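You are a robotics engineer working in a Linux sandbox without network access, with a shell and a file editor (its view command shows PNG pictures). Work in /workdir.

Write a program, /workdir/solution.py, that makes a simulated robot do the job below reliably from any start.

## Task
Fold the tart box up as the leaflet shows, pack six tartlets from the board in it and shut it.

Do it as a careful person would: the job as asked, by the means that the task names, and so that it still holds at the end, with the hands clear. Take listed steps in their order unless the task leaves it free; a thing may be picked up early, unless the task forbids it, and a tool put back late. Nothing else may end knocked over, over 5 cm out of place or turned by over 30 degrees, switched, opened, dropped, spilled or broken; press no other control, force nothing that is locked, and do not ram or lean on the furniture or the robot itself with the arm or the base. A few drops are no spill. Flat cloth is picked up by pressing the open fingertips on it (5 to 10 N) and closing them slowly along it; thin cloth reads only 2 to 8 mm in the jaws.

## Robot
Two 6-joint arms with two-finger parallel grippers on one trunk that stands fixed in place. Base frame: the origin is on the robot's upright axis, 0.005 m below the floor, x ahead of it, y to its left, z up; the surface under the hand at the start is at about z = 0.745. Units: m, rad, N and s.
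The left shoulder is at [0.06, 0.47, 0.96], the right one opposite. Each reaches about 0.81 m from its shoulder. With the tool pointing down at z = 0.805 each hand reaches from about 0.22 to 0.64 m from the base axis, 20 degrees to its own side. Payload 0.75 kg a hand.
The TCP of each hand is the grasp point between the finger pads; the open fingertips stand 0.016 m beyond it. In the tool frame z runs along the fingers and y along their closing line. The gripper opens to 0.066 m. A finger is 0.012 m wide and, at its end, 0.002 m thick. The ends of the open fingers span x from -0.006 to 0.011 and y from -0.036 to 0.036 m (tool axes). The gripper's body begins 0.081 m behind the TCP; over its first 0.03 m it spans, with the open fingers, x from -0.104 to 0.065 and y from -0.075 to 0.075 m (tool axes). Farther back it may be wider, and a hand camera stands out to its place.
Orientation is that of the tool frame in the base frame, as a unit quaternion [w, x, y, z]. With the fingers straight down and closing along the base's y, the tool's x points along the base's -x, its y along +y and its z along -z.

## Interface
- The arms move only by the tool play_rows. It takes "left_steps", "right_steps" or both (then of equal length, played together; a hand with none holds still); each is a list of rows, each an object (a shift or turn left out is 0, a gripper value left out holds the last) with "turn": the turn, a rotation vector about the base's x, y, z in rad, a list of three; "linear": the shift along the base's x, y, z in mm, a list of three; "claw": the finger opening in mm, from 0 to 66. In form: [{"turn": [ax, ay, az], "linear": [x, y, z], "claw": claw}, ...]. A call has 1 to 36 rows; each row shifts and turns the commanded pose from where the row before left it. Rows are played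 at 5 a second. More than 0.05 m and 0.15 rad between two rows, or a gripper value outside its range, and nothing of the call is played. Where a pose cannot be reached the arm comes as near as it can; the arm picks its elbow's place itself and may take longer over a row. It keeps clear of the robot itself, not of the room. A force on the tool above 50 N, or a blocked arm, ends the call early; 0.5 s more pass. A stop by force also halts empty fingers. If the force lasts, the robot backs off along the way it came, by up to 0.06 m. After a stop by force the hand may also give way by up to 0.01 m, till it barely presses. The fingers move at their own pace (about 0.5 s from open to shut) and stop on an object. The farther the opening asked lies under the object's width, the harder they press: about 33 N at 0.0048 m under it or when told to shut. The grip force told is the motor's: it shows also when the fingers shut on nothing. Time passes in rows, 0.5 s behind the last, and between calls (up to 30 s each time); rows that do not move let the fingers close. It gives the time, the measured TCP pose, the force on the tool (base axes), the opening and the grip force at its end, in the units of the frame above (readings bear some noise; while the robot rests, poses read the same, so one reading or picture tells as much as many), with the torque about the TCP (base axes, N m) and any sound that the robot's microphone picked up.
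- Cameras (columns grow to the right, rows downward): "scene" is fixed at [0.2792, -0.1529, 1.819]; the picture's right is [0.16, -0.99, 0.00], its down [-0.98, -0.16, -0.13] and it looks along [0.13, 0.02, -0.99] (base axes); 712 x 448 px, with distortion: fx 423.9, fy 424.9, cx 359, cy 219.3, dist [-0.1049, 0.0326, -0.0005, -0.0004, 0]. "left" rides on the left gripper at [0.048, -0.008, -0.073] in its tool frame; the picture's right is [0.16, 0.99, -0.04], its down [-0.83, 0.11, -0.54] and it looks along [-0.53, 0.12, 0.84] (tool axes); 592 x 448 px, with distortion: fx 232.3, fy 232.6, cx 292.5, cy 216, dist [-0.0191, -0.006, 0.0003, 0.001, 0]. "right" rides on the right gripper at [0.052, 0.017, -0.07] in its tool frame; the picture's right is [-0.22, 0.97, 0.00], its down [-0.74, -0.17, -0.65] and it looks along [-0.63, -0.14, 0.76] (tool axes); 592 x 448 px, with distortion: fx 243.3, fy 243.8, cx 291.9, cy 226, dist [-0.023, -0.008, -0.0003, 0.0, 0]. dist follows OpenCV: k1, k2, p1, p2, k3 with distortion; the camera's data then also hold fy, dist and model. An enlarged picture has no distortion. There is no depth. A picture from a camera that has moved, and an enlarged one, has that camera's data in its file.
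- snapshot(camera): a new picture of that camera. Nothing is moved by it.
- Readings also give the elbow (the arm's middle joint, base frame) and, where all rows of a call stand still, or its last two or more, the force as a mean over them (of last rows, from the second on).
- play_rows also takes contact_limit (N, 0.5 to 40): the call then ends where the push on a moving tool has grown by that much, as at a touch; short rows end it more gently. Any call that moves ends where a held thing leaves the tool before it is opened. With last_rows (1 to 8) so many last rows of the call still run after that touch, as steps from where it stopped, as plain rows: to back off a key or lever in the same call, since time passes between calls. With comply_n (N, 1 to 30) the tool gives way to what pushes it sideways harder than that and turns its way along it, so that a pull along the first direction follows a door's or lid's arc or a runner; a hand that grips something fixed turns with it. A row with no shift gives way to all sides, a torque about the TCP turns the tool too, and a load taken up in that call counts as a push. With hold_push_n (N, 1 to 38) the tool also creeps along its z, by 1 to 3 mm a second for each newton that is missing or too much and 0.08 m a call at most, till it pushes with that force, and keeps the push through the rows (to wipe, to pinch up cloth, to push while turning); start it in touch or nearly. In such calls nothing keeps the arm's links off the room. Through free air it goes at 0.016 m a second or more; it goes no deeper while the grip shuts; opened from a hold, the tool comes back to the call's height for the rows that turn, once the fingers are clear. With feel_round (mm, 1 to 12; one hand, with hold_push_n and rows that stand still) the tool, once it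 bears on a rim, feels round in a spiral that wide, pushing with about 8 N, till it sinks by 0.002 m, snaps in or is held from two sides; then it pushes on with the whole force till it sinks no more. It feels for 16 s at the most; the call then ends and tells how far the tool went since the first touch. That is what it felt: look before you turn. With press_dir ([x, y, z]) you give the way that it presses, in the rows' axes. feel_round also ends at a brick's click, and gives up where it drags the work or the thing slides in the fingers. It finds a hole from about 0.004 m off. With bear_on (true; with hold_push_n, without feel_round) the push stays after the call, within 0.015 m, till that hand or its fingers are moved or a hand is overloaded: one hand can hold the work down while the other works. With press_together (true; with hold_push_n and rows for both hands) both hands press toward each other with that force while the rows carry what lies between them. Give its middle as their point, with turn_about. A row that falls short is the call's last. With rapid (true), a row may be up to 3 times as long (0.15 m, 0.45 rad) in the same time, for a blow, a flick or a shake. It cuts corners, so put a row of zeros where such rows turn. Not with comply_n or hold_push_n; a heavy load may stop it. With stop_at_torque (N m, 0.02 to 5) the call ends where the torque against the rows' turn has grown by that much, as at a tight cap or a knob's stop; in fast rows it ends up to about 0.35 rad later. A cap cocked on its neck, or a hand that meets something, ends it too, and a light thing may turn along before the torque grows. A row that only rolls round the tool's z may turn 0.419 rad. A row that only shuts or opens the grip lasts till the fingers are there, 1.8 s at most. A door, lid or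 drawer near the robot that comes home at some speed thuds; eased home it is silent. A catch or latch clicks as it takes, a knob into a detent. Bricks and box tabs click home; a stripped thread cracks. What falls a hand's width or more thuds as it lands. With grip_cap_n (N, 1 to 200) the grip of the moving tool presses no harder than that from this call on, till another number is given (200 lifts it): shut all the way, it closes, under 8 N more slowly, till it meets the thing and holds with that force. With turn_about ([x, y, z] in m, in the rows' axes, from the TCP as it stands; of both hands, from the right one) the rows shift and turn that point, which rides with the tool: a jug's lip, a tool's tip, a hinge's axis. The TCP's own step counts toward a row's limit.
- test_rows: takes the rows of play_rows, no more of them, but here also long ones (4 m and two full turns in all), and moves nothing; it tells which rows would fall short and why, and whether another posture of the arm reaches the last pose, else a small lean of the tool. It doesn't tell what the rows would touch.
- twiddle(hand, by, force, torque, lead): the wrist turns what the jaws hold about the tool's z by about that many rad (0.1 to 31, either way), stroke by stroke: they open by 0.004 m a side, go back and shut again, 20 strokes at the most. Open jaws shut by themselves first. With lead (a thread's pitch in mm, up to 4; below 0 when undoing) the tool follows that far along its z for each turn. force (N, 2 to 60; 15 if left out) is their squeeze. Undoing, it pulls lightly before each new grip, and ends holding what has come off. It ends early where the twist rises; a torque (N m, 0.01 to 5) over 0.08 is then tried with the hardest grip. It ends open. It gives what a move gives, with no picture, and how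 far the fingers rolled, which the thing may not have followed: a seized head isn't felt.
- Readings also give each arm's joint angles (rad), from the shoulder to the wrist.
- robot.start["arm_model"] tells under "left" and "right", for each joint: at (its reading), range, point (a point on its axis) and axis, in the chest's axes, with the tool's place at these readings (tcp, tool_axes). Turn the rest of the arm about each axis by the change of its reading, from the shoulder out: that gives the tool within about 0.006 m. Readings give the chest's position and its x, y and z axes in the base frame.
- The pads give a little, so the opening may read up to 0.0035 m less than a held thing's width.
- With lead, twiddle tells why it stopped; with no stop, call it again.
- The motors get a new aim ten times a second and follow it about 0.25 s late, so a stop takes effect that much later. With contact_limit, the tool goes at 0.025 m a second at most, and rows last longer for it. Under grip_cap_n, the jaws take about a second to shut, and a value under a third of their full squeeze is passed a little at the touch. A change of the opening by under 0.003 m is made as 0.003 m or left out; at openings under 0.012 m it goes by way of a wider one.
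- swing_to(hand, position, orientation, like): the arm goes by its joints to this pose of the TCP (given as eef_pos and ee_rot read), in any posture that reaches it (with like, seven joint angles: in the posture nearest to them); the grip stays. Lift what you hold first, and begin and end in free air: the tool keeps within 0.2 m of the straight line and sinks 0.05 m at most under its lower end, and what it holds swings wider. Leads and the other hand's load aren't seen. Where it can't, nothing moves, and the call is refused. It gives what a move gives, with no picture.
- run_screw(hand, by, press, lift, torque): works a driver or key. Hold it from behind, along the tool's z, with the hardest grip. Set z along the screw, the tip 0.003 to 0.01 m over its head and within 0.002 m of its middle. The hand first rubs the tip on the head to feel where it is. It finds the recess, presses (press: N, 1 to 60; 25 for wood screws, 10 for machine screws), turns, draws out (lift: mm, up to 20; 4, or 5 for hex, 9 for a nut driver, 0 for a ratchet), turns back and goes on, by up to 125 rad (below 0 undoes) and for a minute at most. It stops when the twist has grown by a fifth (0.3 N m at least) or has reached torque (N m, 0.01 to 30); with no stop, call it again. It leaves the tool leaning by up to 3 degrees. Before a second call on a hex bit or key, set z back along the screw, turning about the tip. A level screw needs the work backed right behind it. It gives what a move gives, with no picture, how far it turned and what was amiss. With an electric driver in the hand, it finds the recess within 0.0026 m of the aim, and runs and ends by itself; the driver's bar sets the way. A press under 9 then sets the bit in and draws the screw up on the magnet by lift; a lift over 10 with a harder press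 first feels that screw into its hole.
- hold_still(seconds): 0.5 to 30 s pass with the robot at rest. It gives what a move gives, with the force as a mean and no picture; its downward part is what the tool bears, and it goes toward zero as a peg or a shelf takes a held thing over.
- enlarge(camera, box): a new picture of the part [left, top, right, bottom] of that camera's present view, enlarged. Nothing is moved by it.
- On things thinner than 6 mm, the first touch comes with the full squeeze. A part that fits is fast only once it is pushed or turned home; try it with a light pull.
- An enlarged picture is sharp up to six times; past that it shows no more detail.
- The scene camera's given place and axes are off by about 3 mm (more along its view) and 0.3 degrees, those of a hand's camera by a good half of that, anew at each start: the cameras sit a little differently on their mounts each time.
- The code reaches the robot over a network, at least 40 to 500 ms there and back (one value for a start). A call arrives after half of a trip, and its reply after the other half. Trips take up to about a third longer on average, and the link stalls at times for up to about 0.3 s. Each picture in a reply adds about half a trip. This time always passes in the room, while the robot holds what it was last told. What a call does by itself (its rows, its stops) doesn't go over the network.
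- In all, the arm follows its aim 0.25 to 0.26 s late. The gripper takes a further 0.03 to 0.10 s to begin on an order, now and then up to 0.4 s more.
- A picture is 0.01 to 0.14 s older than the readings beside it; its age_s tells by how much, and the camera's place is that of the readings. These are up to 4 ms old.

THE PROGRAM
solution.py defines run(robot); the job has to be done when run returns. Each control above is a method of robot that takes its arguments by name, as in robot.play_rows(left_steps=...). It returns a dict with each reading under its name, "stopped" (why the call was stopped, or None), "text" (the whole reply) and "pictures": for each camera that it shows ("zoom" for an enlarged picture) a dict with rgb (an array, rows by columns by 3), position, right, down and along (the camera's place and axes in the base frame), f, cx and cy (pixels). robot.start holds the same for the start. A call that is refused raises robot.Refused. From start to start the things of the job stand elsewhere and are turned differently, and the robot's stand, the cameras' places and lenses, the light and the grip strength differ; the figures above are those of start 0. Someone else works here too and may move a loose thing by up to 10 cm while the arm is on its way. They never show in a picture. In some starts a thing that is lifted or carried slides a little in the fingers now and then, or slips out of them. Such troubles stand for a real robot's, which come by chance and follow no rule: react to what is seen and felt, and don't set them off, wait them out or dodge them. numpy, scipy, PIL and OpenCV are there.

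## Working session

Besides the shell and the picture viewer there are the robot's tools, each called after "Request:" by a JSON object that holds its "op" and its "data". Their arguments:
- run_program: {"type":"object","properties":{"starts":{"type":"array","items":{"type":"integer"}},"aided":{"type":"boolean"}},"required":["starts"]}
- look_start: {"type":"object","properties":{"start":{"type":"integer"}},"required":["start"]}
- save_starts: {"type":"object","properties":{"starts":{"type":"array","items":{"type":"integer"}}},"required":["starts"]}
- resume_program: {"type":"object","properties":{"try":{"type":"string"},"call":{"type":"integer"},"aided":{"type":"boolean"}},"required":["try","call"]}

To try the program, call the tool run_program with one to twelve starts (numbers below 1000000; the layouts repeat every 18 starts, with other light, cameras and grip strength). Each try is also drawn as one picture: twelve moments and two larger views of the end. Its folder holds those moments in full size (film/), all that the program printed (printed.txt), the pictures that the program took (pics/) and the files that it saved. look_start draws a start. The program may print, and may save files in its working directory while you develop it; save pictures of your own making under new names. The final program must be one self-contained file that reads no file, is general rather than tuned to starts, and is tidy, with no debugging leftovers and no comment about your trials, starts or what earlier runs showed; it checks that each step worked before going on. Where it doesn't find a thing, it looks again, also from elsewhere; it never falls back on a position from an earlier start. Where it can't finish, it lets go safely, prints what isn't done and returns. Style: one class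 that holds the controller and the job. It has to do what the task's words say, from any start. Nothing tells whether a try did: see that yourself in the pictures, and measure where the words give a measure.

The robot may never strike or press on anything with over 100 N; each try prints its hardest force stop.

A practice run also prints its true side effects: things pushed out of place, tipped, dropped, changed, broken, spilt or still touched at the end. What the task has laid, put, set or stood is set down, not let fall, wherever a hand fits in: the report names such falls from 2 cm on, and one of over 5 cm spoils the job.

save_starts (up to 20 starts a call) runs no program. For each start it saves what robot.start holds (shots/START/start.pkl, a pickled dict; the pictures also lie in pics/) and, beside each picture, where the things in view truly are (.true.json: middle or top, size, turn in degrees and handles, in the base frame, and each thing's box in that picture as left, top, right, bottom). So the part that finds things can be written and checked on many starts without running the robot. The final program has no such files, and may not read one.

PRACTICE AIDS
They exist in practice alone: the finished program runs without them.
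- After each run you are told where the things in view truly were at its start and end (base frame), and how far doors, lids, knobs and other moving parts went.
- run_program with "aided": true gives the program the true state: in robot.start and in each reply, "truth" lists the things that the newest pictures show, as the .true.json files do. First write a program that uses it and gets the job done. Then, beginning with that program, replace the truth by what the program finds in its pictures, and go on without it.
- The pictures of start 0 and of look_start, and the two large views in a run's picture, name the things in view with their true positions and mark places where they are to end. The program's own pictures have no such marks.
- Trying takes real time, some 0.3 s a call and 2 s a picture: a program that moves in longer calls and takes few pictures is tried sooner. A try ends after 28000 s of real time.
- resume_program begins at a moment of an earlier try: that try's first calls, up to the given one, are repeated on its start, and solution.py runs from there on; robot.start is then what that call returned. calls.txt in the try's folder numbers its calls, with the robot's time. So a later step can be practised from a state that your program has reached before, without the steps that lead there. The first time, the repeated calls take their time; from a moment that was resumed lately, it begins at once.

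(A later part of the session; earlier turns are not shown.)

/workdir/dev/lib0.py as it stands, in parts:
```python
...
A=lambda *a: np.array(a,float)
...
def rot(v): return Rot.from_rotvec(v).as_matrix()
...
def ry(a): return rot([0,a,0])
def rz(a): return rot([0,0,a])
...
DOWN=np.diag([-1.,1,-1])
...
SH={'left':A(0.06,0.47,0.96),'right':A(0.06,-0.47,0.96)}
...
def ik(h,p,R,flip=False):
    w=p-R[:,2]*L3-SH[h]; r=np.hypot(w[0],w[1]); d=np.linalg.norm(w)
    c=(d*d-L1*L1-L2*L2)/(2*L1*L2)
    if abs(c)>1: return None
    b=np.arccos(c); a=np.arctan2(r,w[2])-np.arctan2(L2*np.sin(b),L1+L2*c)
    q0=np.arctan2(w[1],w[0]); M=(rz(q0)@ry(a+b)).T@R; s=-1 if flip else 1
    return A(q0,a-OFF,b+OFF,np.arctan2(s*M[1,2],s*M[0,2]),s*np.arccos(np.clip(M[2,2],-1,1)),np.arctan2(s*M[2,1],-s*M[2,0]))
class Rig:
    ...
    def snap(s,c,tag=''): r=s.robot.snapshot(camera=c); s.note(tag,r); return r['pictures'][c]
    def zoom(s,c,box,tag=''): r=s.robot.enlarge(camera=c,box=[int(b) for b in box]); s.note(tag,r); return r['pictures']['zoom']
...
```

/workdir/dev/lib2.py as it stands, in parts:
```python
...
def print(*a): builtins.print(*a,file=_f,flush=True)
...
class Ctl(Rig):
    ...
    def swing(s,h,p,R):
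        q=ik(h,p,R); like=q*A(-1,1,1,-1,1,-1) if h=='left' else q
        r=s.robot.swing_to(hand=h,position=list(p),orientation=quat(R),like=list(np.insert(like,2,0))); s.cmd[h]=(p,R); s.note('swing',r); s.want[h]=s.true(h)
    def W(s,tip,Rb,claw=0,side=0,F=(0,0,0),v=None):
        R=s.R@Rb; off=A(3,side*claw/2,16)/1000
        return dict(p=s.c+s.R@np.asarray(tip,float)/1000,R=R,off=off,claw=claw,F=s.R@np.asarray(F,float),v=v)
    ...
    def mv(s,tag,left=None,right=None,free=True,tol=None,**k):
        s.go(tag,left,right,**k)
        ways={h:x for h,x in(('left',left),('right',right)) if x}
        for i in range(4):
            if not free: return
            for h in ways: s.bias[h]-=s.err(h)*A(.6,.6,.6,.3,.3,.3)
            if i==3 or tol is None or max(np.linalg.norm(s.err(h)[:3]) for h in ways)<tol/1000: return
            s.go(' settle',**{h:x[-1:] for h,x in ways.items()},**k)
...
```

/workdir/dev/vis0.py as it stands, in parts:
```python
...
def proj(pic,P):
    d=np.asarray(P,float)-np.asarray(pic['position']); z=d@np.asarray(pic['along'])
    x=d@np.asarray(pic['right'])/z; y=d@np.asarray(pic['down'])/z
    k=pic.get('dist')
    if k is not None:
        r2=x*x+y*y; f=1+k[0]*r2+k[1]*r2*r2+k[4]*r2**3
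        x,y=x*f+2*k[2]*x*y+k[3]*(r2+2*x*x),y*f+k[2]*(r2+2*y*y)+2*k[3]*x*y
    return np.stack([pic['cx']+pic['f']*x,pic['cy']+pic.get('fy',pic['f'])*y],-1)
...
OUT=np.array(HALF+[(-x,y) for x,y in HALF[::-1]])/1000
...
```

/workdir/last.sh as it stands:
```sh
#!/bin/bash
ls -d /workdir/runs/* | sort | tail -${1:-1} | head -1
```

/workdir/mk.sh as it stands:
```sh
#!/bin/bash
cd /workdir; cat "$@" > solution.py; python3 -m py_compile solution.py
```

Request:
{"op": "run_program", "data": {"starts": [0], "aided": true}}

```text
start 0: the program ran to its end; ended at 151 s after 33 calls; force stops 0; side effects: tart box is still touched; picture: runs/013_start0/film.png
truly, at the start (base frame, m): tart box middle [0.489, 0.026, 0.746], turned 1.0 degrees; tartlet middle [0.425, -0.313, 0.768], turned 105.0 degrees; tart box inside top [0.489, 0.028, 0.748], turned 1.0 degrees; tartlet middle [0.349, -0.245, 0.768], turned 62.0 degrees; tartlet middle [0.51, -0.229, 0.768], turned 155.0 degrees; tartlet middle [0.356, -0.321, 0.768], turned 125.0 degrees; tartlet middle [0.518, -0.314, 0.768], turned 135.0 degrees; tartlet middle [0.426, -0.248, 0.768], turned 60.0 degrees; tart box left side middle [0.369, 0.024, 0.746], turned to 0.0 degrees (shut 90.0, open 0.0); tart box left front ear middle [0.372, -0.089, 0.746], turned to -0.0 degrees (shut 90.0, open 0.0); board middle [0.438, -0.294, 0.751], turned 87.0 degrees; tart box left back ear middle [0.366, 0.133, 0.746], turned to 0.0 degrees (shut 90.0, open 0.0); tart box front wall middle [0.491, -0.084, 0.746], turned to -0.0 degrees (shut 90.0, open 0.0); tart box wall top middle [0.492, -0.111, 0.746], turned to -0.0 degrees (shut 90.0, open 0.0); tart box back wall middle [0.486, 0.137, 0.746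], turned to -0.0 degrees (shut 90.0, open 0.0); tart box inner wall middle [0.493, -0.137, 0.746], turned to 0.0 degrees (shut 90.0, open 0.0)
truly, at the end (base frame, m): tart box middle [0.503, 0.028, 0.746], turned 1.0 degrees; tartlet middle [0.425, -0.313, 0.768], turned 105.0 degrees; tart box inside top [0.503, 0.03, 0.748], turned 1.0 degrees; tartlet middle [0.349, -0.245, 0.768], turned 62.0 degrees; tartlet middle [0.51, -0.229, 0.768], turned 155.0 degrees; tartlet middle [0.356, -0.321, 0.768], turned 125.0 degrees; tartlet middle [0.518, -0.314, 0.768], turned 135.0 degrees; tartlet middle [0.426, -0.248, 0.768], turned 60.0 degrees; tart box left front ear middle [0.385, -0.065, 0.775], turned to 74.6 degrees (shut 90.0, open 0.0); tart box back wall middle [0.501, 0.139, 0.746], turned to 0.1 degrees (shut 90.0, open 0.0); tart box left back ear middle [0.381, 0.136, 0.747], turned to 0.3 degrees (shut 90.0, open 0.0); tart box left side middle [0.383, 0.026, 0.746], turned to 0.1 degrees (shut 90.0, open 0.0); tart box front wall middle [0.505, -0.082, 0.746], turned to 0.0 degrees (shut 90.0, open 0.0); tart box wall top middle [0.506, -0.109, 0.746], turned to -0.0 degrees (shut 90.0, open 0.0); tart box inner wall middle [0.506, -0.135, 0.746], turned to -0.0 degrees (shut 90.0, open 0.0); tart box lid middle [0.499, 0.244, 0.746], turned to -0.1 degrees (shut 90.0, open 0.0)
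truly, parts that move: tart box left side turns from 90 (shut) to 0 (open) degrees: 0 at the start, 0 to 0.2 on the way, 0.1 at the end; tart box left front ear turns from 90 (shut) to 0 (open) degrees: -0 at the start, -0 to 143.3 on the way, 74.6 at the end; tart box left back ear turns from 90 (shut) to 0 (open) degrees: 0 at the start, 0 to 0.3 on the way, 0.3 at the end; tart box front wall turns from 90 (shut) to 0 (open) degrees: -0 at the start, -0 to -0 on the way, 0 at the end; tart box wall top turns from 90 (shut) to 0 (open) degrees: -0 at the start, -0 to -0 on the way, -0 at the end; tart box back wall turns from 90 (shut) to 0 (open) degrees: -0 at the start, -0 to 0.1 on the way, 0.1 at the end; tart box inner wall turns from 90 (shut) to 0 (open) degrees: 0 at the start, 0 to 0 on the way, -0 at the end; tart box left lid wing turns from 90 (shut) to 0 (open) degrees: 0 at the start, 0 to 0 on the way, 0 at the end
```

```bash
cd /workdir; cat $(./last.sh)/out.txt
```

```text
4 press: L(-34.3 66.8 9.7) e(5.6 -3.0 6.7) F(-1.0 2.1 21.8) g65 box[ 8 -4  1] y2 t0 
7 down: R(-120.0 -151.7 -0.9) e(-1.9 -0.7 -1.0) F(-3.5 -2.2 7.3) g66 box[0 0 1] y2 t0 
8 in: R(-118.2 -141.0 -0.1) e(-0.2 2.0 -0.1) F(-4.2 -5.2 2.3) g66 
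9 arc15: R(-118.2 -139.4 13.4) e(-0.3 1.6 -2.1) F(-1.3 -3.1 -3.9) g66 lfe=12.8
10 arc30: R(-118.5 -131.5 29.6) e(-0.8 3.4 -0.1) F(-0.5 -2.0 -4.5) g66 
11 arc45: R(-119.4 -123.6 41.0) e(-1.6 2.0 -1.2) F(-0.7 -1.8 -2.6) g66 
12 arc60: R(-119.8 -113.0 48.4) e(-1.8 0.3 -3.4) F(-5.3 -5.4 1.4) g66 
13 off: R(-118.8 -118.4 59.9) e(-1.0 -0.1 -0.5) F(5.5 6.4 -2.6) g66 
14 wait: 
15 wait: 
17 round: R(-117.6 -152.6 1.8) e(0.3 0.3 -0.6) F(0.5 1.5 3.3) g66 
18 arc60: R(-108.4 -121.9 40.0) e(10.2 -15.7 0.4) F(-7.4 -15.1 8.2) g66 box[5 7 1] y3 t0 lfe=41.6
19 back: R(-112.4 -135.0 7.3) e(5.7 -7.2 -0.7) F(1.7 -1.9 3.8) g66 box[4 5 1] y2 t0 lfe=6.8
20 wait: box[4 5 1] y1 t0 lfe=6.1
21 arc90: R(-108.6 -85.2 59.8) e(9.4 -2.3 15.2) F(-5.1 -7.8 13.6) g66 box[8 9 1] y2 t0 lfe=79
22 back: R(-112.8 -132.1 8.1) e(5.1 -4.4 0.1) F(1.6 -0.1 2.9) g66 box[7 7 1] y1 t0 lfe=7.6
23 wait: box[6 7 1] y1 t0 lfe=7.2
24 arc110: R(-116.1 -70.4 43.3) e(1.8 -2.3 0.8) F(-4.9 -7.0 2.0) g66 lfe=96.3
25 back: R(-117.6 -127.8 8.1) e(0.2 -0.3 0.4) F(0.4 1.1 2.5) g66 lfe=48
26 wait: lfe=48
27 arc130: R(-114.8 -56.2 36.2) e(3.0 -1.6 1.5) F(-4.5 -7.2 2.3) g66 lfe=119.1
28 back: R(-117.6 -128.6 7.9) e(0.1 -1.0 0.1) F(1.0 0.6 2.3) g66 lfe=60.7
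29 wait: lfe=60.7
30 arc150: R(-115.7 -46.1 23.3) e(2.0 -1.8 0.8) F(-5.5 -8.2 2.5) g66 lfe=143.3
31 back: R(-119.0 -127.2 8.5) e(-1.1 0.4 0.7) F(1.0 1.9 1.2) g66 lfe=74.6
32 wait: lfe=74.6
33 wait: box[6 6 1] y1 t0 lfe=74.6
```

```bash
cd /workdir
cat > dev/e4.py <<'EOF'
def exp(g):
    rs=np.random.RandomState(1); W=g.W
    g.dq={h:np.zeros(6) for h in SH}
    g.swing('left',A(.3,.7,1.0),DOWN); g.swing('right',A(.35,-.4,.95),DOWN)
    pic=g.snap('scene'); P=np.c_[OUT,0*OUT[:,0]]@g.R.T+g.c; uv=proj(pic,P); g.zoom('scene',np.r_[uv.min(0)-5,uv.max(0)+5])
    g.swing('left',A(.35,.25,.95),DOWN)
    for k in range(36):
        while True:
            tip=A(rs.uniform(-90,110),rs.uniform(-120,280),rs.uniform(50,110)); R=rot([rs.uniform(-.7,.5),rs.uniform(-.7,.7),0])@rz(rs.uniform(-3.1,3.1))@DOWN
            w=W(tip,R,66); q=ik('left',w['p']-w['R']@w['off'],w['R'])
            if q is None or q[4]<.35 or q[4]>2 or abs(q[5])>2.8 or q[2]<.6: continue
            al=R@A(-.6,.15,.78); cam=tip+R@A(50,-15,-90); hit=cam-al*cam[2]/al[2]
            if al[2]<-.5 and abs(hit[0])<130 and -150<hit[1]<300: break
        g.swing('left',w['p']-w['R']@w['off']+A(0,0,.07),w['R']); g.mv('view',left=[w,w]); g.snap('left')
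        g.mv('up',left=[W(tip+A(0,0,70),R,66)],v=.035,quiet=True)
    for R in (DOWN,rz(np.pi/2)@DOWN,ry(-.6)@rz(np.pi/2)@DOWN):
      for y in (.1,.3):
        g.swing('left',A(.35,y,.95),R)
        for z in (.76,.82,.88):
            r=g.robot.test_rows(left_steps=[{'linear':[0,0,(z-.95)*1000]}]+[{'linear':[-6,0,0]}]*35)
            print(y,z,r['text'][:200])
EOF
./mk.sh dev/lib0.py dev/vis0.py dev/lib2.py dev/e4.py
```

```text
(no output)
```

Request:
{"op": "run_program", "data": {"starts": [12], "aided": true}}

```text
start 12: the program ran to its end; ended at 207 s after 173 calls; force stops 0; side effects: none; picture: runs/014_start12/film.png
truly, at the start (base frame, m): tart box middle [0.401, 0.203, 0.748], turned 17.0 degrees; tartlet middle [0.444, -0.282, 0.769], turned -179.0 degrees; tart box inside top [0.4, 0.205, 0.75], turned 17.0 degrees; tartlet middle [0.501, -0.198, 0.769], turned -59.0 degrees; tartlet middle [0.411, -0.204, 0.769], turned -67.0 degrees; tartlet middle [0.58, -0.148, 0.769], turned 57.0 degrees; tartlet middle [0.498, -0.091, 0.769], turned -15.0 degrees; tartlet middle [0.424, -0.144, 0.769], turned 8.0 degrees; tart box left front ear middle [0.319, 0.06, 0.748], turned to -0.0 degrees (shut 90.0, open 0.0); board middle [0.479, -0.18, 0.753], turned -45.0 degrees; tart box left side middle [0.286, 0.168, 0.748], turned to 0.0 degrees (shut 90.0, open 0.0); tart box front wall middle [0.433, 0.098, 0.748], turned to -0.0 degrees (shut 90.0, open 0.0); tart box wall top middle [0.441, 0.072, 0.748], turned to -0.0 degrees (shut 90.0, open 0.0); tart box inner wall middle [0.449, 0.047, 0.748], turned to 0.0 degrees (shut 90.0, open 0.0); tart box left back ear middle [0.254, 0.272, 0.748], turned to 0.0 degrees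 (shut 90.0, open 0.0); tart box right front ear middle [0.549, 0.131, 0.748], turned to -0.0 degrees (shut 90.0, open 0.0)
truly, at the end (base frame, m): tart box middle [0.401, 0.203, 0.748], turned 17.0 degrees; tartlet middle [0.444, -0.282, 0.769], turned -179.0 degrees; tart box inside top [0.4, 0.205, 0.75], turned 17.0 degrees; tartlet middle [0.501, -0.198, 0.769], turned -59.0 degrees; tartlet middle [0.411, -0.204, 0.769], turned -67.0 degrees; tartlet middle [0.58, -0.148, 0.769], turned 57.0 degrees; tartlet middle [0.498, -0.091, 0.769], turned -15.0 degrees; tartlet middle [0.424, -0.144, 0.769], turned 8.0 degrees; tart box back wall middle [0.368, 0.308, 0.748], turned to -0.0 degrees (shut 90.0, open 0.0); tart box left back ear middle [0.254, 0.272, 0.748], turned to 0.0 degrees (shut 90.0, open 0.0); tart box lid middle [0.337, 0.409, 0.748], turned to 0.0 degrees (shut 90.0, open 0.0); tart box right back ear middle [0.483, 0.343, 0.748], turned to 0.0 degrees (shut 90.0, open 0.0); tart box left lid wing middle [0.231, 0.379, 0.748], turned to 0.0 degrees (shut 90.0, open 0.0); tart box left side middle [0.286, 0.168, 0.748], turned to 0.0 degrees (shut 90.0, open 0.0); tart box right lid wing middle [0.442, 0.444, 0.748], turned to 0.0 degrees (shut 90.0, open 0.0); tart box right side middle [0.516, 0.239, 0.748], turned to 0.0 degrees (shut 90.0, open 0.0)
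truly, parts that move: tart box left front ear turns from 90 (shut) to 0 (open) degrees: -0 at the start, -0 to -0 on the way, -0 at the end; tart box left side turns from 90 (shut) to 0 (open) degrees: 0 at the start, 0 to 0 on the way, 0 at the end; tart box front wall turns from 90 (shut) to 0 (open) degrees: -0 at the start, -0 to -0 on the way, -0 at the end; tart box wall top turns from 90 (shut) to 0 (open) degrees: -0 at the start, -0 to -0 on the way, -0 at the end; tart box inner wall turns from 90 (shut) to 0 (open) degrees: 0 at the start, 0 to 0 on the way, 0 at the end; tart box left back ear turns from 90 (shut) to 0 (open) degrees: 0 at the start, 0 to 0 on the way, 0 at the end; tart box right front ear turns from 90 (shut) to 0 (open) degrees: -0 at the start, -0 to -0 on the way, -0 at the end; tart box lid flap turns from 90 (shut) to 0 (open) degrees: 0 at the start, 0 to 0 on the way, 0 at the end
```

```bash
cd /workdir; cat $(./last.sh)/out.txt | sed 's/ F(.*//; s/L([^)]*)//' | cut -c1-170 | awk '/view/{printf "%s ",$0; next}{print}'
```

```text
7 view:  e(-0.3 0.9 -1.1) 11 view:  e(-0.7 0.7 -1.5) 15 view:  e(-3.5 2.3 -4.3) 19 view:  e(0.7 -0.1 -2.8) 23 view:  e(-0.9 1.4 -3.7) 27 view:  e(-0.4 -2.0 -0.5) 31 view:  e(0.7 1.5 0.7) 35 view:  e(-0.9 0.0 -1.0) 39 view:  e(-3.5 2.6 1.8) 43 view:  e(0.2 -1.2 -3.8) 47 view:  e(-1.6 1.4 3.2) 51 view:  e(-1.4 0.3 -3.8) 55 view:  e(1.5 1.3 -2.7) 59 view:  e(-0.8 0.3 1.2) 63 view:  e(-1.9 0.5 -2.6) 67 view:  e(0.2 0.6 1.6) 71 view:  e(-3.3 1.4 0.5) 75 view:  e(-0.4 0.6 0.4) 79 view:  e(0.3 0.7 -3.2) 83 view:  e(-0.8 1.2 -0.7) 87 view:  e(-1.0 -0.0 -0.6) 91 view:  e(-2.5 0.0 0.5) 95 view:  e(0.8 -2.0 -0.8) 99 view:  e(-2.9 3.3 1.7) 103 view:  e(-2.1 1.3 -0.9) 107 view:  e(1.3 1.5 -1.6) 111 view:  e(-0.9 1.9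 -0.6) 115 view:  e(-0.1 -0.5 -0.6) 119 view:  e(2.3 1.9 -1.1) 123 view:  e(-3.4 3.5 -7.7) 127 view:  e(-1.4 -0.6 0.2) 131 view:  e(-0.2 2.1 -2.9) 135 view:  e(0.2 -1.0 -0.8) 139 view:  e(0.3 1.4 -1.5) 143 view:  e(-0.7 0.9 -2.1) 147 view:  e(1.2 -1.2 -1.4) 0.1 0.76 left hand would fall short: row 21, 22, 23, 24, 25, 26, 27, 28, 29, 30, 31, 32, 33, 34, 35, 36 (row 21: the arm would meet the robot's body; short by 0.007 m and
0.1 0.82 left hand would fall short: row 28, 29, 30, 31, 32, 33, 34, 35, 36 (row 28: the arm would meet the robot's body; short by 0.005 m and 0.0 rad; no clear posture r
0.1 0.88 every row is in reach
0.3 0.76 left hand would fall short: row 21, 22, 23, 24, 25, 26, 27, 28, 29, 30, 31, 32, 33, 34, 35, 36 (row 21: the arm would meet the robot's body; short by 0.007 m and
0.3 0.82 left hand would fall short: row 28, 29, 30, 31, 32, 33, 34, 35, 36 (row 28: the arm would meet the robot's body; short by 0.005 m and 0.0 rad; no clear posture r
0.3 0.88 every row is in reach
0.1 0.76 left hand would fall short: row 18, 19, 20, 21, 22, 23, 24, 25, 26, 27, 28, 29, 30, 31, 32, 33, 34, 35, 36 (row 18: the arm would meet the robot's body; short by
0.1 0.82 left hand would fall short: row 23, 24, 25, 26, 27, 28, 29, 30, 31, 32, 33, 34, 35, 36 (row 23: the arm would meet the robot's body; short by 0.008 m and 0.0 rad
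0.1 0.88 every row is in reach
0.3 0.76 left hand would fall short: row 18, 19, 20, 21, 22, 23, 24, 25, 26, 27, 28, 29, 30, 31, 32, 33, 34, 35, 36 (row 18: the arm would meet the robot's body; short by
0.3 0.82 left hand would fall short: row 23, 24, 25, 26, 27, 28, 29, 30, 31, 32, 33, 34, 35, 36 (row 23: the arm would meet the robot's body; short by 0.008 m and 0.0 rad
0.3 0.88 every row is in reach
0.1 0.76 left hand would fall short: row 1, 2, 3, 4, 5, 6, 7, 8, 9, 10, 11, 12, 13, 14, 15, 16, 17, 18, 19, 20, 21, 22, 23, 24, 25, 26, 27, 28, 29, 30, 31, 32, 33, 34, 35
0.1 0.82 left hand would fall short: row 1, 2, 3, 4, 5, 6, 7, 8, 9, 10, 11, 12, 13, 14, 15, 16, 17, 18, 19, 20, 21, 22, 23, 24, 25, 26, 27, 28, 29, 30, 31, 32, 33, 34, 35
0.1 0.88 left hand would fall short: row 1, 2, 3, 4, 5, 6, 7, 8, 9, 10, 11, 12, 13, 14, 15, 16, 17, 18, 19, 20, 21, 22, 23, 24, 25, 26, 27, 28, 29, 30, 31, 32, 33, 34, 35
0.3 0.76 left hand would fall short: row 1, 2, 3, 4, 5, 6, 7, 8, 9, 10, 11, 12, 13, 14, 15, 16, 17, 18, 19, 20, 21, 22, 23, 24, 25, 26, 27, 28, 29, 30, 31, 32, 33, 34, 35
0.3 0.82 left hand would fall short: row 1, 2, 3, 4, 5, 6, 7, 8, 9, 10, 11, 12, 13, 14, 15, 16, 17, 18, 19, 20, 21, 22, 23, 24, 25, 26, 27, 28, 29, 30, 31, 32, 33, 34, 35
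0.3 0.88 left hand would fall short: row 1, 2, 3, 4, 5, 6, 7, 8, 9, 10, 11, 12, 13, 14, 15, 16, 17, 18, 19, 20, 21, 22, 23, 24, 25, 26, 27, 28, 29, 30, 31, 32, 33, 34, 35
```

```bash
cd /workdir && ls && ls dev runs && cat mk.sh last.sh
```

```text
__pycache__
dev
last.sh
mk.sh
mont.py
pics
runs
shots
solution.py
start0
dev:
e1.py
e2.py
e3.py
e4.py
lib0.py
lib1.py
lib2.py
sysid.py
vis0.py

runs:
001_start0
003_start0
004_start0
005_start0
006_start0
007_start0
008_start0
009_start0
010_start0
011_start0
012_start0
013_start0
014_start12
#!/bin/bash
cd /workdir; cat "$@" > solution.py; python3 -m py_compile solution.py
#!/bin/bash
ls -d /workdir/runs/* | sort | tail -${1:-1} | head -1
```

```bash
cd /workdir && cat dev/lib0.py && cat dev/lib2.py && cat dev/vis0.py
```

```text
import time, pickle
import numpy as np, cv2
from scipy.spatial.transform import Rotation as Rot
np.set_printoptions(suppress=True, linewidth=200, precision=4)
A=lambda *a: np.array(a,float)
def unit(v): v=np.asarray(v,float); return v/np.linalg.norm(v)
def rot(v): return Rot.from_rotvec(v).as_matrix()
def rotvec(R): return Rot.from_matrix(R).as_rotvec()
def rx(a): return rot([a,0,0])
def ry(a): return rot([0,a,0])
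def rz(a): return rot([0,0,a])
def qmat(q): return Rot.from_quat([q[1],q[2],q[3],q[0]]).as_matrix()
rad=np.radians
DOWN=np.diag([-1.,1,-1])
def frame(z,y):
    z=unit(z); y=np.asarray(y,float); y=unit(y-z*(y@z)); return np.c_[np.cross(y,z),y,z]
SH={'left':A(0.06,0.47,0.96),'right':A(0.06,-0.47,0.96)}
L1,L2,L3,OFF=0.30585,0.3,0.1998,0.196
LO=A(-3.054,-1.815,0.035,-3.054,-1.83,-3.054); HI=A(3.054,1.22,3.106,3.054,2.199,3.054)
def joints(h,r):
    q=np.array(r[h+'_joint angles'])[[0,1,3,4,5,6]]
    return q*A(-1,1,1,-1,1,-1) if h=='left' else q
def fk(h,q,full=False):
    R1=rz(q[0]); e=SH[h]+R1@ry(q[1]+OFF)@A(0,0,L1)
    R3=R1@ry(q[1]+q[2]); w=e+R3[:,2]*L2
    R4=R3@rz(q[3]); R=R4@ry(q[4])@rz(q[5]); p=w+R[:,2]*L3
    if full:
        ax=np.array([[0,0,1],R1[:,1],R1[:,1],R3[:,2],R4[:,1],R[:,2]]); pt=np.array([SH[h],SH[h],e,w,w,w])
        return p,R,e,w,np.r_[np.cross(ax,p-pt).T,ax.T]
    return p,R
def ik(h,p,R,flip=False):
    w=p-R[:,2]*L3-SH[h]; r=np.hypot(w[0],w[1]); d=np.linalg.norm(w)
    c=(d*d-L1*L1-L2*L2)/(2*L1*L2)
    if abs(c)>1: return None
    b=np.arccos(c); a=np.arctan2(r,w[2])-np.arctan2(L2*np.sin(b),L1+L2*c)
    q0=np.arctan2(w[1],w[0]); M=(rz(q0)@ry(a+b)).T@R; s=-1 if flip else 1
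    return A(q0,a-OFF,b+OFF,np.arctan2(s*M[1,2],s*M[0,2]),s*np.arccos(np.clip(M[2,2],-1,1)),np.arctan2(s*M[2,1],-s*M[2,0]))
class Rig:
    def __init__(s,robot):
        s.robot=robot; s.r=robot.start; s.log=[]; s.T={}
        s.cmd={h:s.meas(h) for h in SH}; s.claw={h:s.r[h+'_finger_gap']*1000 for h in SH}
        s.note('start',s.r)
    def meas(s,h): return np.array(s.r[h+'_eef_pos']),qmat(s.r[h+'_ee_rot'])
    def note(s,tag,r):
        if 'time' in r: s.r=r
        s.fresh=set()
        for t in r.get('truth',[]): n=t['name'].replace('tart box ',''); s.T[n]=t; s.fresh.add(n)
        d={k:v for k,v in r.items() if k!='pictures'}; d['tag']=tag; d['cmd']=dict(s.cmd)
        d['pictures']=r.get('pictures',{}); s.log.append(d)
    def save(s): pickle.dump(s.log,open('log.pkl','wb'))
    def rows(s,h,way,v=0.02,w=0.12):
        out=[]
        for wp in way:
            p,R=wp[:2]; p0,R0=s.cmd[h]
            p=p0 if p is None else np.asarray(p,float); R=R0 if R is None else R
            d=p-p0; t=rotvec(R@R0.T); n=int(max(1,np.ceil(np.linalg.norm(d)/v),np.ceil(np.linalg.norm(t)/w)))
            for i in range(n):
                row={'linear':list(d/n*1000),'turn':list(t/n)}
                if len(wp)>2: row['claw']=float(wp[2])
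                out.append(row)
            s.cmd[h]=(p,R)
        return out
    def go(s,tag='',left=None,right=None,v=0.02,w=0.12,quiet=False,**k):
        rows={h:s.rows(h,x,v,w) for h,x in (('left',left),('right',right)) if x is not None}
        n=max(map(len,rows.values()))
        for x in rows.values(): x+=[{'linear':[0,0,0]}]*(n-len(x))
        for i in range(0,n,36):
            r=s.robot.play_rows(**{h+'_steps':x[i:i+36] for h,x in rows.items()},**k); s.note(tag,r)
            extra=[l for l in r['text'].split('\n') if not l.startswith(('time','left_','right_','chest','left joints','right joints'))]
            if extra or r['stopped']: print('  !!',r['stopped'],extra)
        if not quiet: s.show(tag,rows.keys())
    def show(s,tag,hs):
        o='%d %s:'%(len(s.log)-1,tag)
        for h in hs:
            p,R=s.meas(h); o+=' %s p%s e%s F%s g%.1f'%(h[0],np.round(p*1000,1),np.round((p-s.cmd[h][0])*1000,1),s.r[h+'_contact_force'],s.r[h+'_finger_gap']*1000)
        if 'tart box' in s.T:
            b=s.T['tart box']; o+=' box%s y%g t%g'%(b['centre'],b['yaw'],b['tilt'])
        o+=' '+' '.join('%s=%g'%(''.join(w[0] for w in n.split()),t['now']) for n,t in s.T.items() if n in s.fresh and abs(t.get('now',0))>0.6)
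        print(o)
    def snap(s,c,tag=''): r=s.robot.snapshot(camera=c); s.note(tag,r); return r['pictures'][c]
    def zoom(s,c,box,tag=''): r=s.robot.enlarge(camera=c,box=[int(b) for b in box]); s.note(tag,r); return r['pictures']['zoom']
    def boxframe(s):
        b=s.T['tart box']; c=np.array(b['centre']); c[2]=b['foot_top_z'][0]; return c,rz(rad(b['yaw']))
def run(robot):
    g=Rig(robot)
    try: exp(g)
    finally: g.save()
import builtins
_f=open('out.txt','w')
def print(*a): builtins.print(*a,file=_f,flush=True)
def dirv(az,el): return A(np.cos(rad(az))*np.cos(rad(el)),np.sin(rad(az))*np.cos(rad(el)),-np.sin(rad(el)))
def quat(R): q=Rot.from_matrix(R).as_quat(); return [q[3],q[0],q[1],q[2]]
DEAD=A(3.8,12.5,8.5,3,2.5,5)/1000; STIFF=A(95,250,210,78,37,10)
def near(h,p,R,q0):
    c=[ik(h,p,R,f) for f in (False,True)]
    assert c[0] is not None,('unreachable',h,p)
    return min(c,key=lambda q:abs(q-q0).sum())
def sag(h,q):
    p,R,e,w,J=fk(h,q,True); t=lambda d: np.cross(d,A(0,0,-1))@J[3:]
    return (t((e-SH[h])/L1)*A(0,13,0,0,0,0)+t((w-e)/L2)*A(0,9,10,0,0,0)+t(R[:,2])*A(0,3,3,6,6,0)+A(0,0,3,0,2,0))/1000
class Ctl(Rig):
    def __init__(s,robot):
        super().__init__(robot)
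        s.dq={'left':rad(A(1.15,.95,-1.85,-1.1,3.3,2.0)),'right':rad(A(-.5,.95,-1.75,.25,1.15,.3))}
        s.lean={h:np.zeros(6) for h in SH}; s.bias={h:np.zeros(6) for h in SH}; s.push={h:np.zeros(3) for h in SH}
        s.want={h:s.true(h) for h in SH}; s.off={h:np.zeros(3) for h in SH}
        s.c,s.R=s.boxframe()
    def motors(s,h): return near(h,*s.meas(h),joints(h,s.r))
    def true(s,h): return fk(h,s.motors(h)+s.dq[h])
    def swing(s,h,p,R):
        q=ik(h,p,R); like=q*A(-1,1,1,-1,1,-1) if h=='left' else q
        r=s.robot.swing_to(hand=h,position=list(p),orientation=quat(R),like=list(np.insert(like,2,0))); s.cmd[h]=(p,R); s.note('swing',r); s.want[h]=s.true(h)
    def W(s,tip,Rb,claw=0,side=0,F=(0,0,0),v=None):
        R=s.R@Rb; off=A(3,side*claw/2,16)/1000
        return dict(p=s.c+s.R@np.asarray(tip,float)/1000,R=R,off=off,claw=claw,F=s.R@np.asarray(F,float),v=v)
    def rows(s,h,way,v=0.02,w=0.1):
        out=[]; qm=s.motors(h); p0,R0=s.want[h]
        q0=near(h,s.true(h)[0] if not s.push[h].any() else p0,R0,qm+s.dq[h])
        for wp in way:
            p0,R0=s.want[h]; off=wp['off']; a=p0+R0@off; d=wp['p']-a; t=rotvec(wp['R']@R0.T)
            n=int(max(1,np.ceil(np.linalg.norm(d)/(wp['v'] or v)),np.ceil(np.linalg.norm(t)/w)))
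            for u in np.arange(1,n+1)/n:
                R=rot(t*u)@R0; q=near(h,a+d*u-R@off,R,q0); F=s.push[h]+(wp['F']-s.push[h])*u
                s.lean[h]=np.clip(s.lean[h]+(q-q0)/.002,-1,1); q0=q
                J=fk(h,q,True)[4]
                pc,Rc=fk(h,q-s.dq[h]-sag(h,q)+DEAD*s.lean[h]+J[:3].T@F/STIFF)
                pc=pc+s.bias[h][:3]; Rc=rot(s.bias[h][3:])@Rc
                out+=Rig.rows(s,h,[(pc,Rc,wp['claw'])],.049,.149)
            s.want[h]=(wp['p']-wp['R']@off,wp['R']); s.push[h]=wp['F']; s.off[h]=off
        return out
    def err(s,h):
        p,R=s.true(h); return np.r_[p-s.want[h][0],rotvec(R@s.want[h][1].T)]
    def mv(s,tag,left=None,right=None,free=True,tol=None,**k):
        s.go(tag,left,right,**k)
        ways={h:x for h,x in(('left',left),('right',right)) if x}
        for i in range(4):
            if not free: return
            for h in ways: s.bias[h]-=s.err(h)*A(.6,.6,.6,.3,.3,.3)
            if i==3 or tol is None or max(np.linalg.norm(s.err(h)[:3]) for h in ways)<tol/1000: return
            s.go(' settle',**{h:x[-1:] for h,x in ways.items()},**k)
    def show(s,tag,hs):
        o='%d %s:'%(len(s.log)-1,tag)
        for h in hs:
            p,R=s.true(h); f=lambda a:'('+' '.join('%.1f'%x for x in a)+')'
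            o+=' %s%s e%s F%s g%.0f'%(h[0].upper(),f((p+R@s.off[h]-s.c)@s.R*1000),f(s.err(h)[:3]@s.R*1000),f(s.r[h+'_contact_force']@s.R),s.r[h+'_finger_gap']*1000)
        if 'tart box' in s.fresh:
            b=s.T['tart box']; t=' box%s y%g t%g'%(np.round((b['centre']-s.c)@s.R*1000).astype(int),b['yaw'],b['tilt'])
            if t!=getattr(s,'lastbox',''): o+=t
            s.lastbox=t
        o+=' '+' '.join('%s=%g'%(''.join(w[0] for w in n.split()),t['now']) for n,t in s.T.items() if n in s.fresh and abs(t.get('now',0))>0.6)
        print(o)
    def wait(s,t): s.note('w',s.robot.hold_still(seconds=t)); s.show('wait',[])
def run(robot):
    g=Ctl(robot)
    try: exp(g)
    finally: g.save()
import numpy as np, cv2, pickle
def proj(pic,P):
    d=np.asarray(P,float)-np.asarray(pic['position']); z=d@np.asarray(pic['along'])
    x=d@np.asarray(pic['right'])/z; y=d@np.asarray(pic['down'])/z
    k=pic.get('dist')
    if k is not None:
        r2=x*x+y*y; f=1+k[0]*r2+k[1]*r2*r2+k[4]*r2**3
        x,y=x*f+2*k[2]*x*y+k[3]*(r2+2*x*x),y*f+k[2]*(r2+2*y*y)+2*k[3]*x*y
    return np.stack([pic['cx']+pic['f']*x,pic['cy']+pic.get('fy',pic['f'])*y],-1)
def ortho(pic,c,R,xr,yr,z,res):
    X,Y=np.meshgrid(np.arange(xr[0],xr[1],res),np.arange(yr[0],yr[1],res),indexing='ij')
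    P=np.stack([X,Y,np.full_like(X,z)],-1)@R.T+c
    uv=proj(pic,P).astype(np.float32)
    return cv2.remap(pic['rgb'],uv[...,0],uv[...,1],cv2.INTER_LINEAR)
from scipy.spatial.transform import Rotation as Rot
HALF=[(35.5,-185.3),(38,-188.3),(68.5,-188.3),(71,-185.3),(90.8,-185.3),(93.8,-134.5),(100.3,-134.5),(100.3,-143),(131.4,-143),(141.7,-123.2),(141.7,-83.5),(143.7,-83.5),(143.7,83.7),(141.7,83.7),(141.7,117.8),(131.5,138),(100.3,138),(100,142),(107,146.7),(115,155),(123.3,167.5),(131.3,183.5),(131.3,275),(93,290.5),(92.7,297.3),(87.6,297.3),(75.3,336)]
OUT=np.array(HALF+[(-x,y) for x,y in HALF[::-1]])/1000
def samples(poly,step=0.004):
    P=[];T=[]
    for a,b in zip(poly,np.roll(poly,-1,0)):
        l=np.linalg.norm(b-a)
        if l<0.006: continue
        n=int(l/step)
        for t in (np.arange(n)+.5)/n: P.append(a+(b-a)*t);T.append((b-a)/l)
    return np.array(P),np.array(T)
def moved(pic,d,piv):
    R=Rot.from_rotvec(d[3:]).as_matrix(); q=dict(pic)
    q['position']=piv+R@(pic['position']-piv)+d[:3]
    for k in('right','down','along'): q[k]=R@pic[k]
    return q
def fitcam(pic,c,R,piv,d0=None,ranges=(30,20,12,8,5,3,3),dbg=None):
    P,T=samples(OUT); N=np.c_[T[:,1],-T[:,0],0*T[:,0]]@R.T
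    P=np.c_[P,np.full(len(P),.003)]@R.T+c; T=np.c_[T,0*T[:,0]]@R.T
    im=pic['rgb'].astype(np.float32); red=cv2.GaussianBlur(im[...,0],(0,0),.8); dark=cv2.dilate((im[...,1]<70).astype(np.uint8),np.ones((1,1)))
    dark=cv2.dilate(cv2.morphologyEx(dark,cv2.MORPH_OPEN,np.ones((5,5))),np.ones((9,9))).astype(np.float32)
    d=np.zeros(6) if d0 is None else d0.copy(); H,W=red.shape
    for rg in ranges:
        q=moved(pic,d,piv); ok=((P-q['position'])@q['along']>0.03)&((P-q['position'])@q['along']>.5*np.linalg.norm(P-q['position'],axis=1))
        uv=proj(q,P); t=proj(q,P+T*.001)-uv; t/=np.linalg.norm(t,axis=1)[:,None]; n=np.c_[t[:,1],-t[:,0]]
        n*=np.sign(((proj(q,P+N*.001)-uv)*n).sum(1))[:,None]
        s=np.arange(-rg,rg+.01,.25); G=(uv[:,None]+n[:,None]*s[None,:,None]).astype(np.float32)
        f=lambda I,o: cv2.remap(I,G[...,0]+np.float32(o*n[:,:1]),G[...,1]+np.float32(o*n[:,1:]),cv2.INTER_LINEAR,borderValue=0,borderMode=cv2.BORDER_REPLICATE)
        e=(f(red,-1)-f(red,1))*(f(dark,0)<.1)*(f(red,-2)>140)
        j=e.argmax(1); ok&=(e.max(1)>20)&(uv[:,0]>3)&(uv[:,0]<W-4)&(uv[:,1]>3)&(uv[:,1]<H-4)
        tgt=uv+n*s[j][:,None]
        for it in range(4):
            res=lambda dd:((proj(moved(pic,dd,piv),P[ok])-tgt[ok])*n[ok]).sum(1)
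            r=res(d); J=np.stack([(res(d+1e-5*np.eye(6)[k])-r)/1e-5 for k in range(6)],1)
            w=1/(1+(r/(rg/4))**2)**2; Pr=np.diag([1/.02**2]*3+[1/.1**2]*3)
            d-=np.linalg.solve(J.T@(J*w[:,None])+Pr,J.T@(w*r)+Pr@d)
    if dbg is not None:
        o=pic['rgb'].copy()
        for u in proj(moved(pic,d,piv),P[ok]): cv2.circle(o,(int(u[0]),int(u[1])),1,(255,0,0),-1)
        dbg.append(o)
    return d,int((abs(r)<1).sum()),np.median(abs(r))
```

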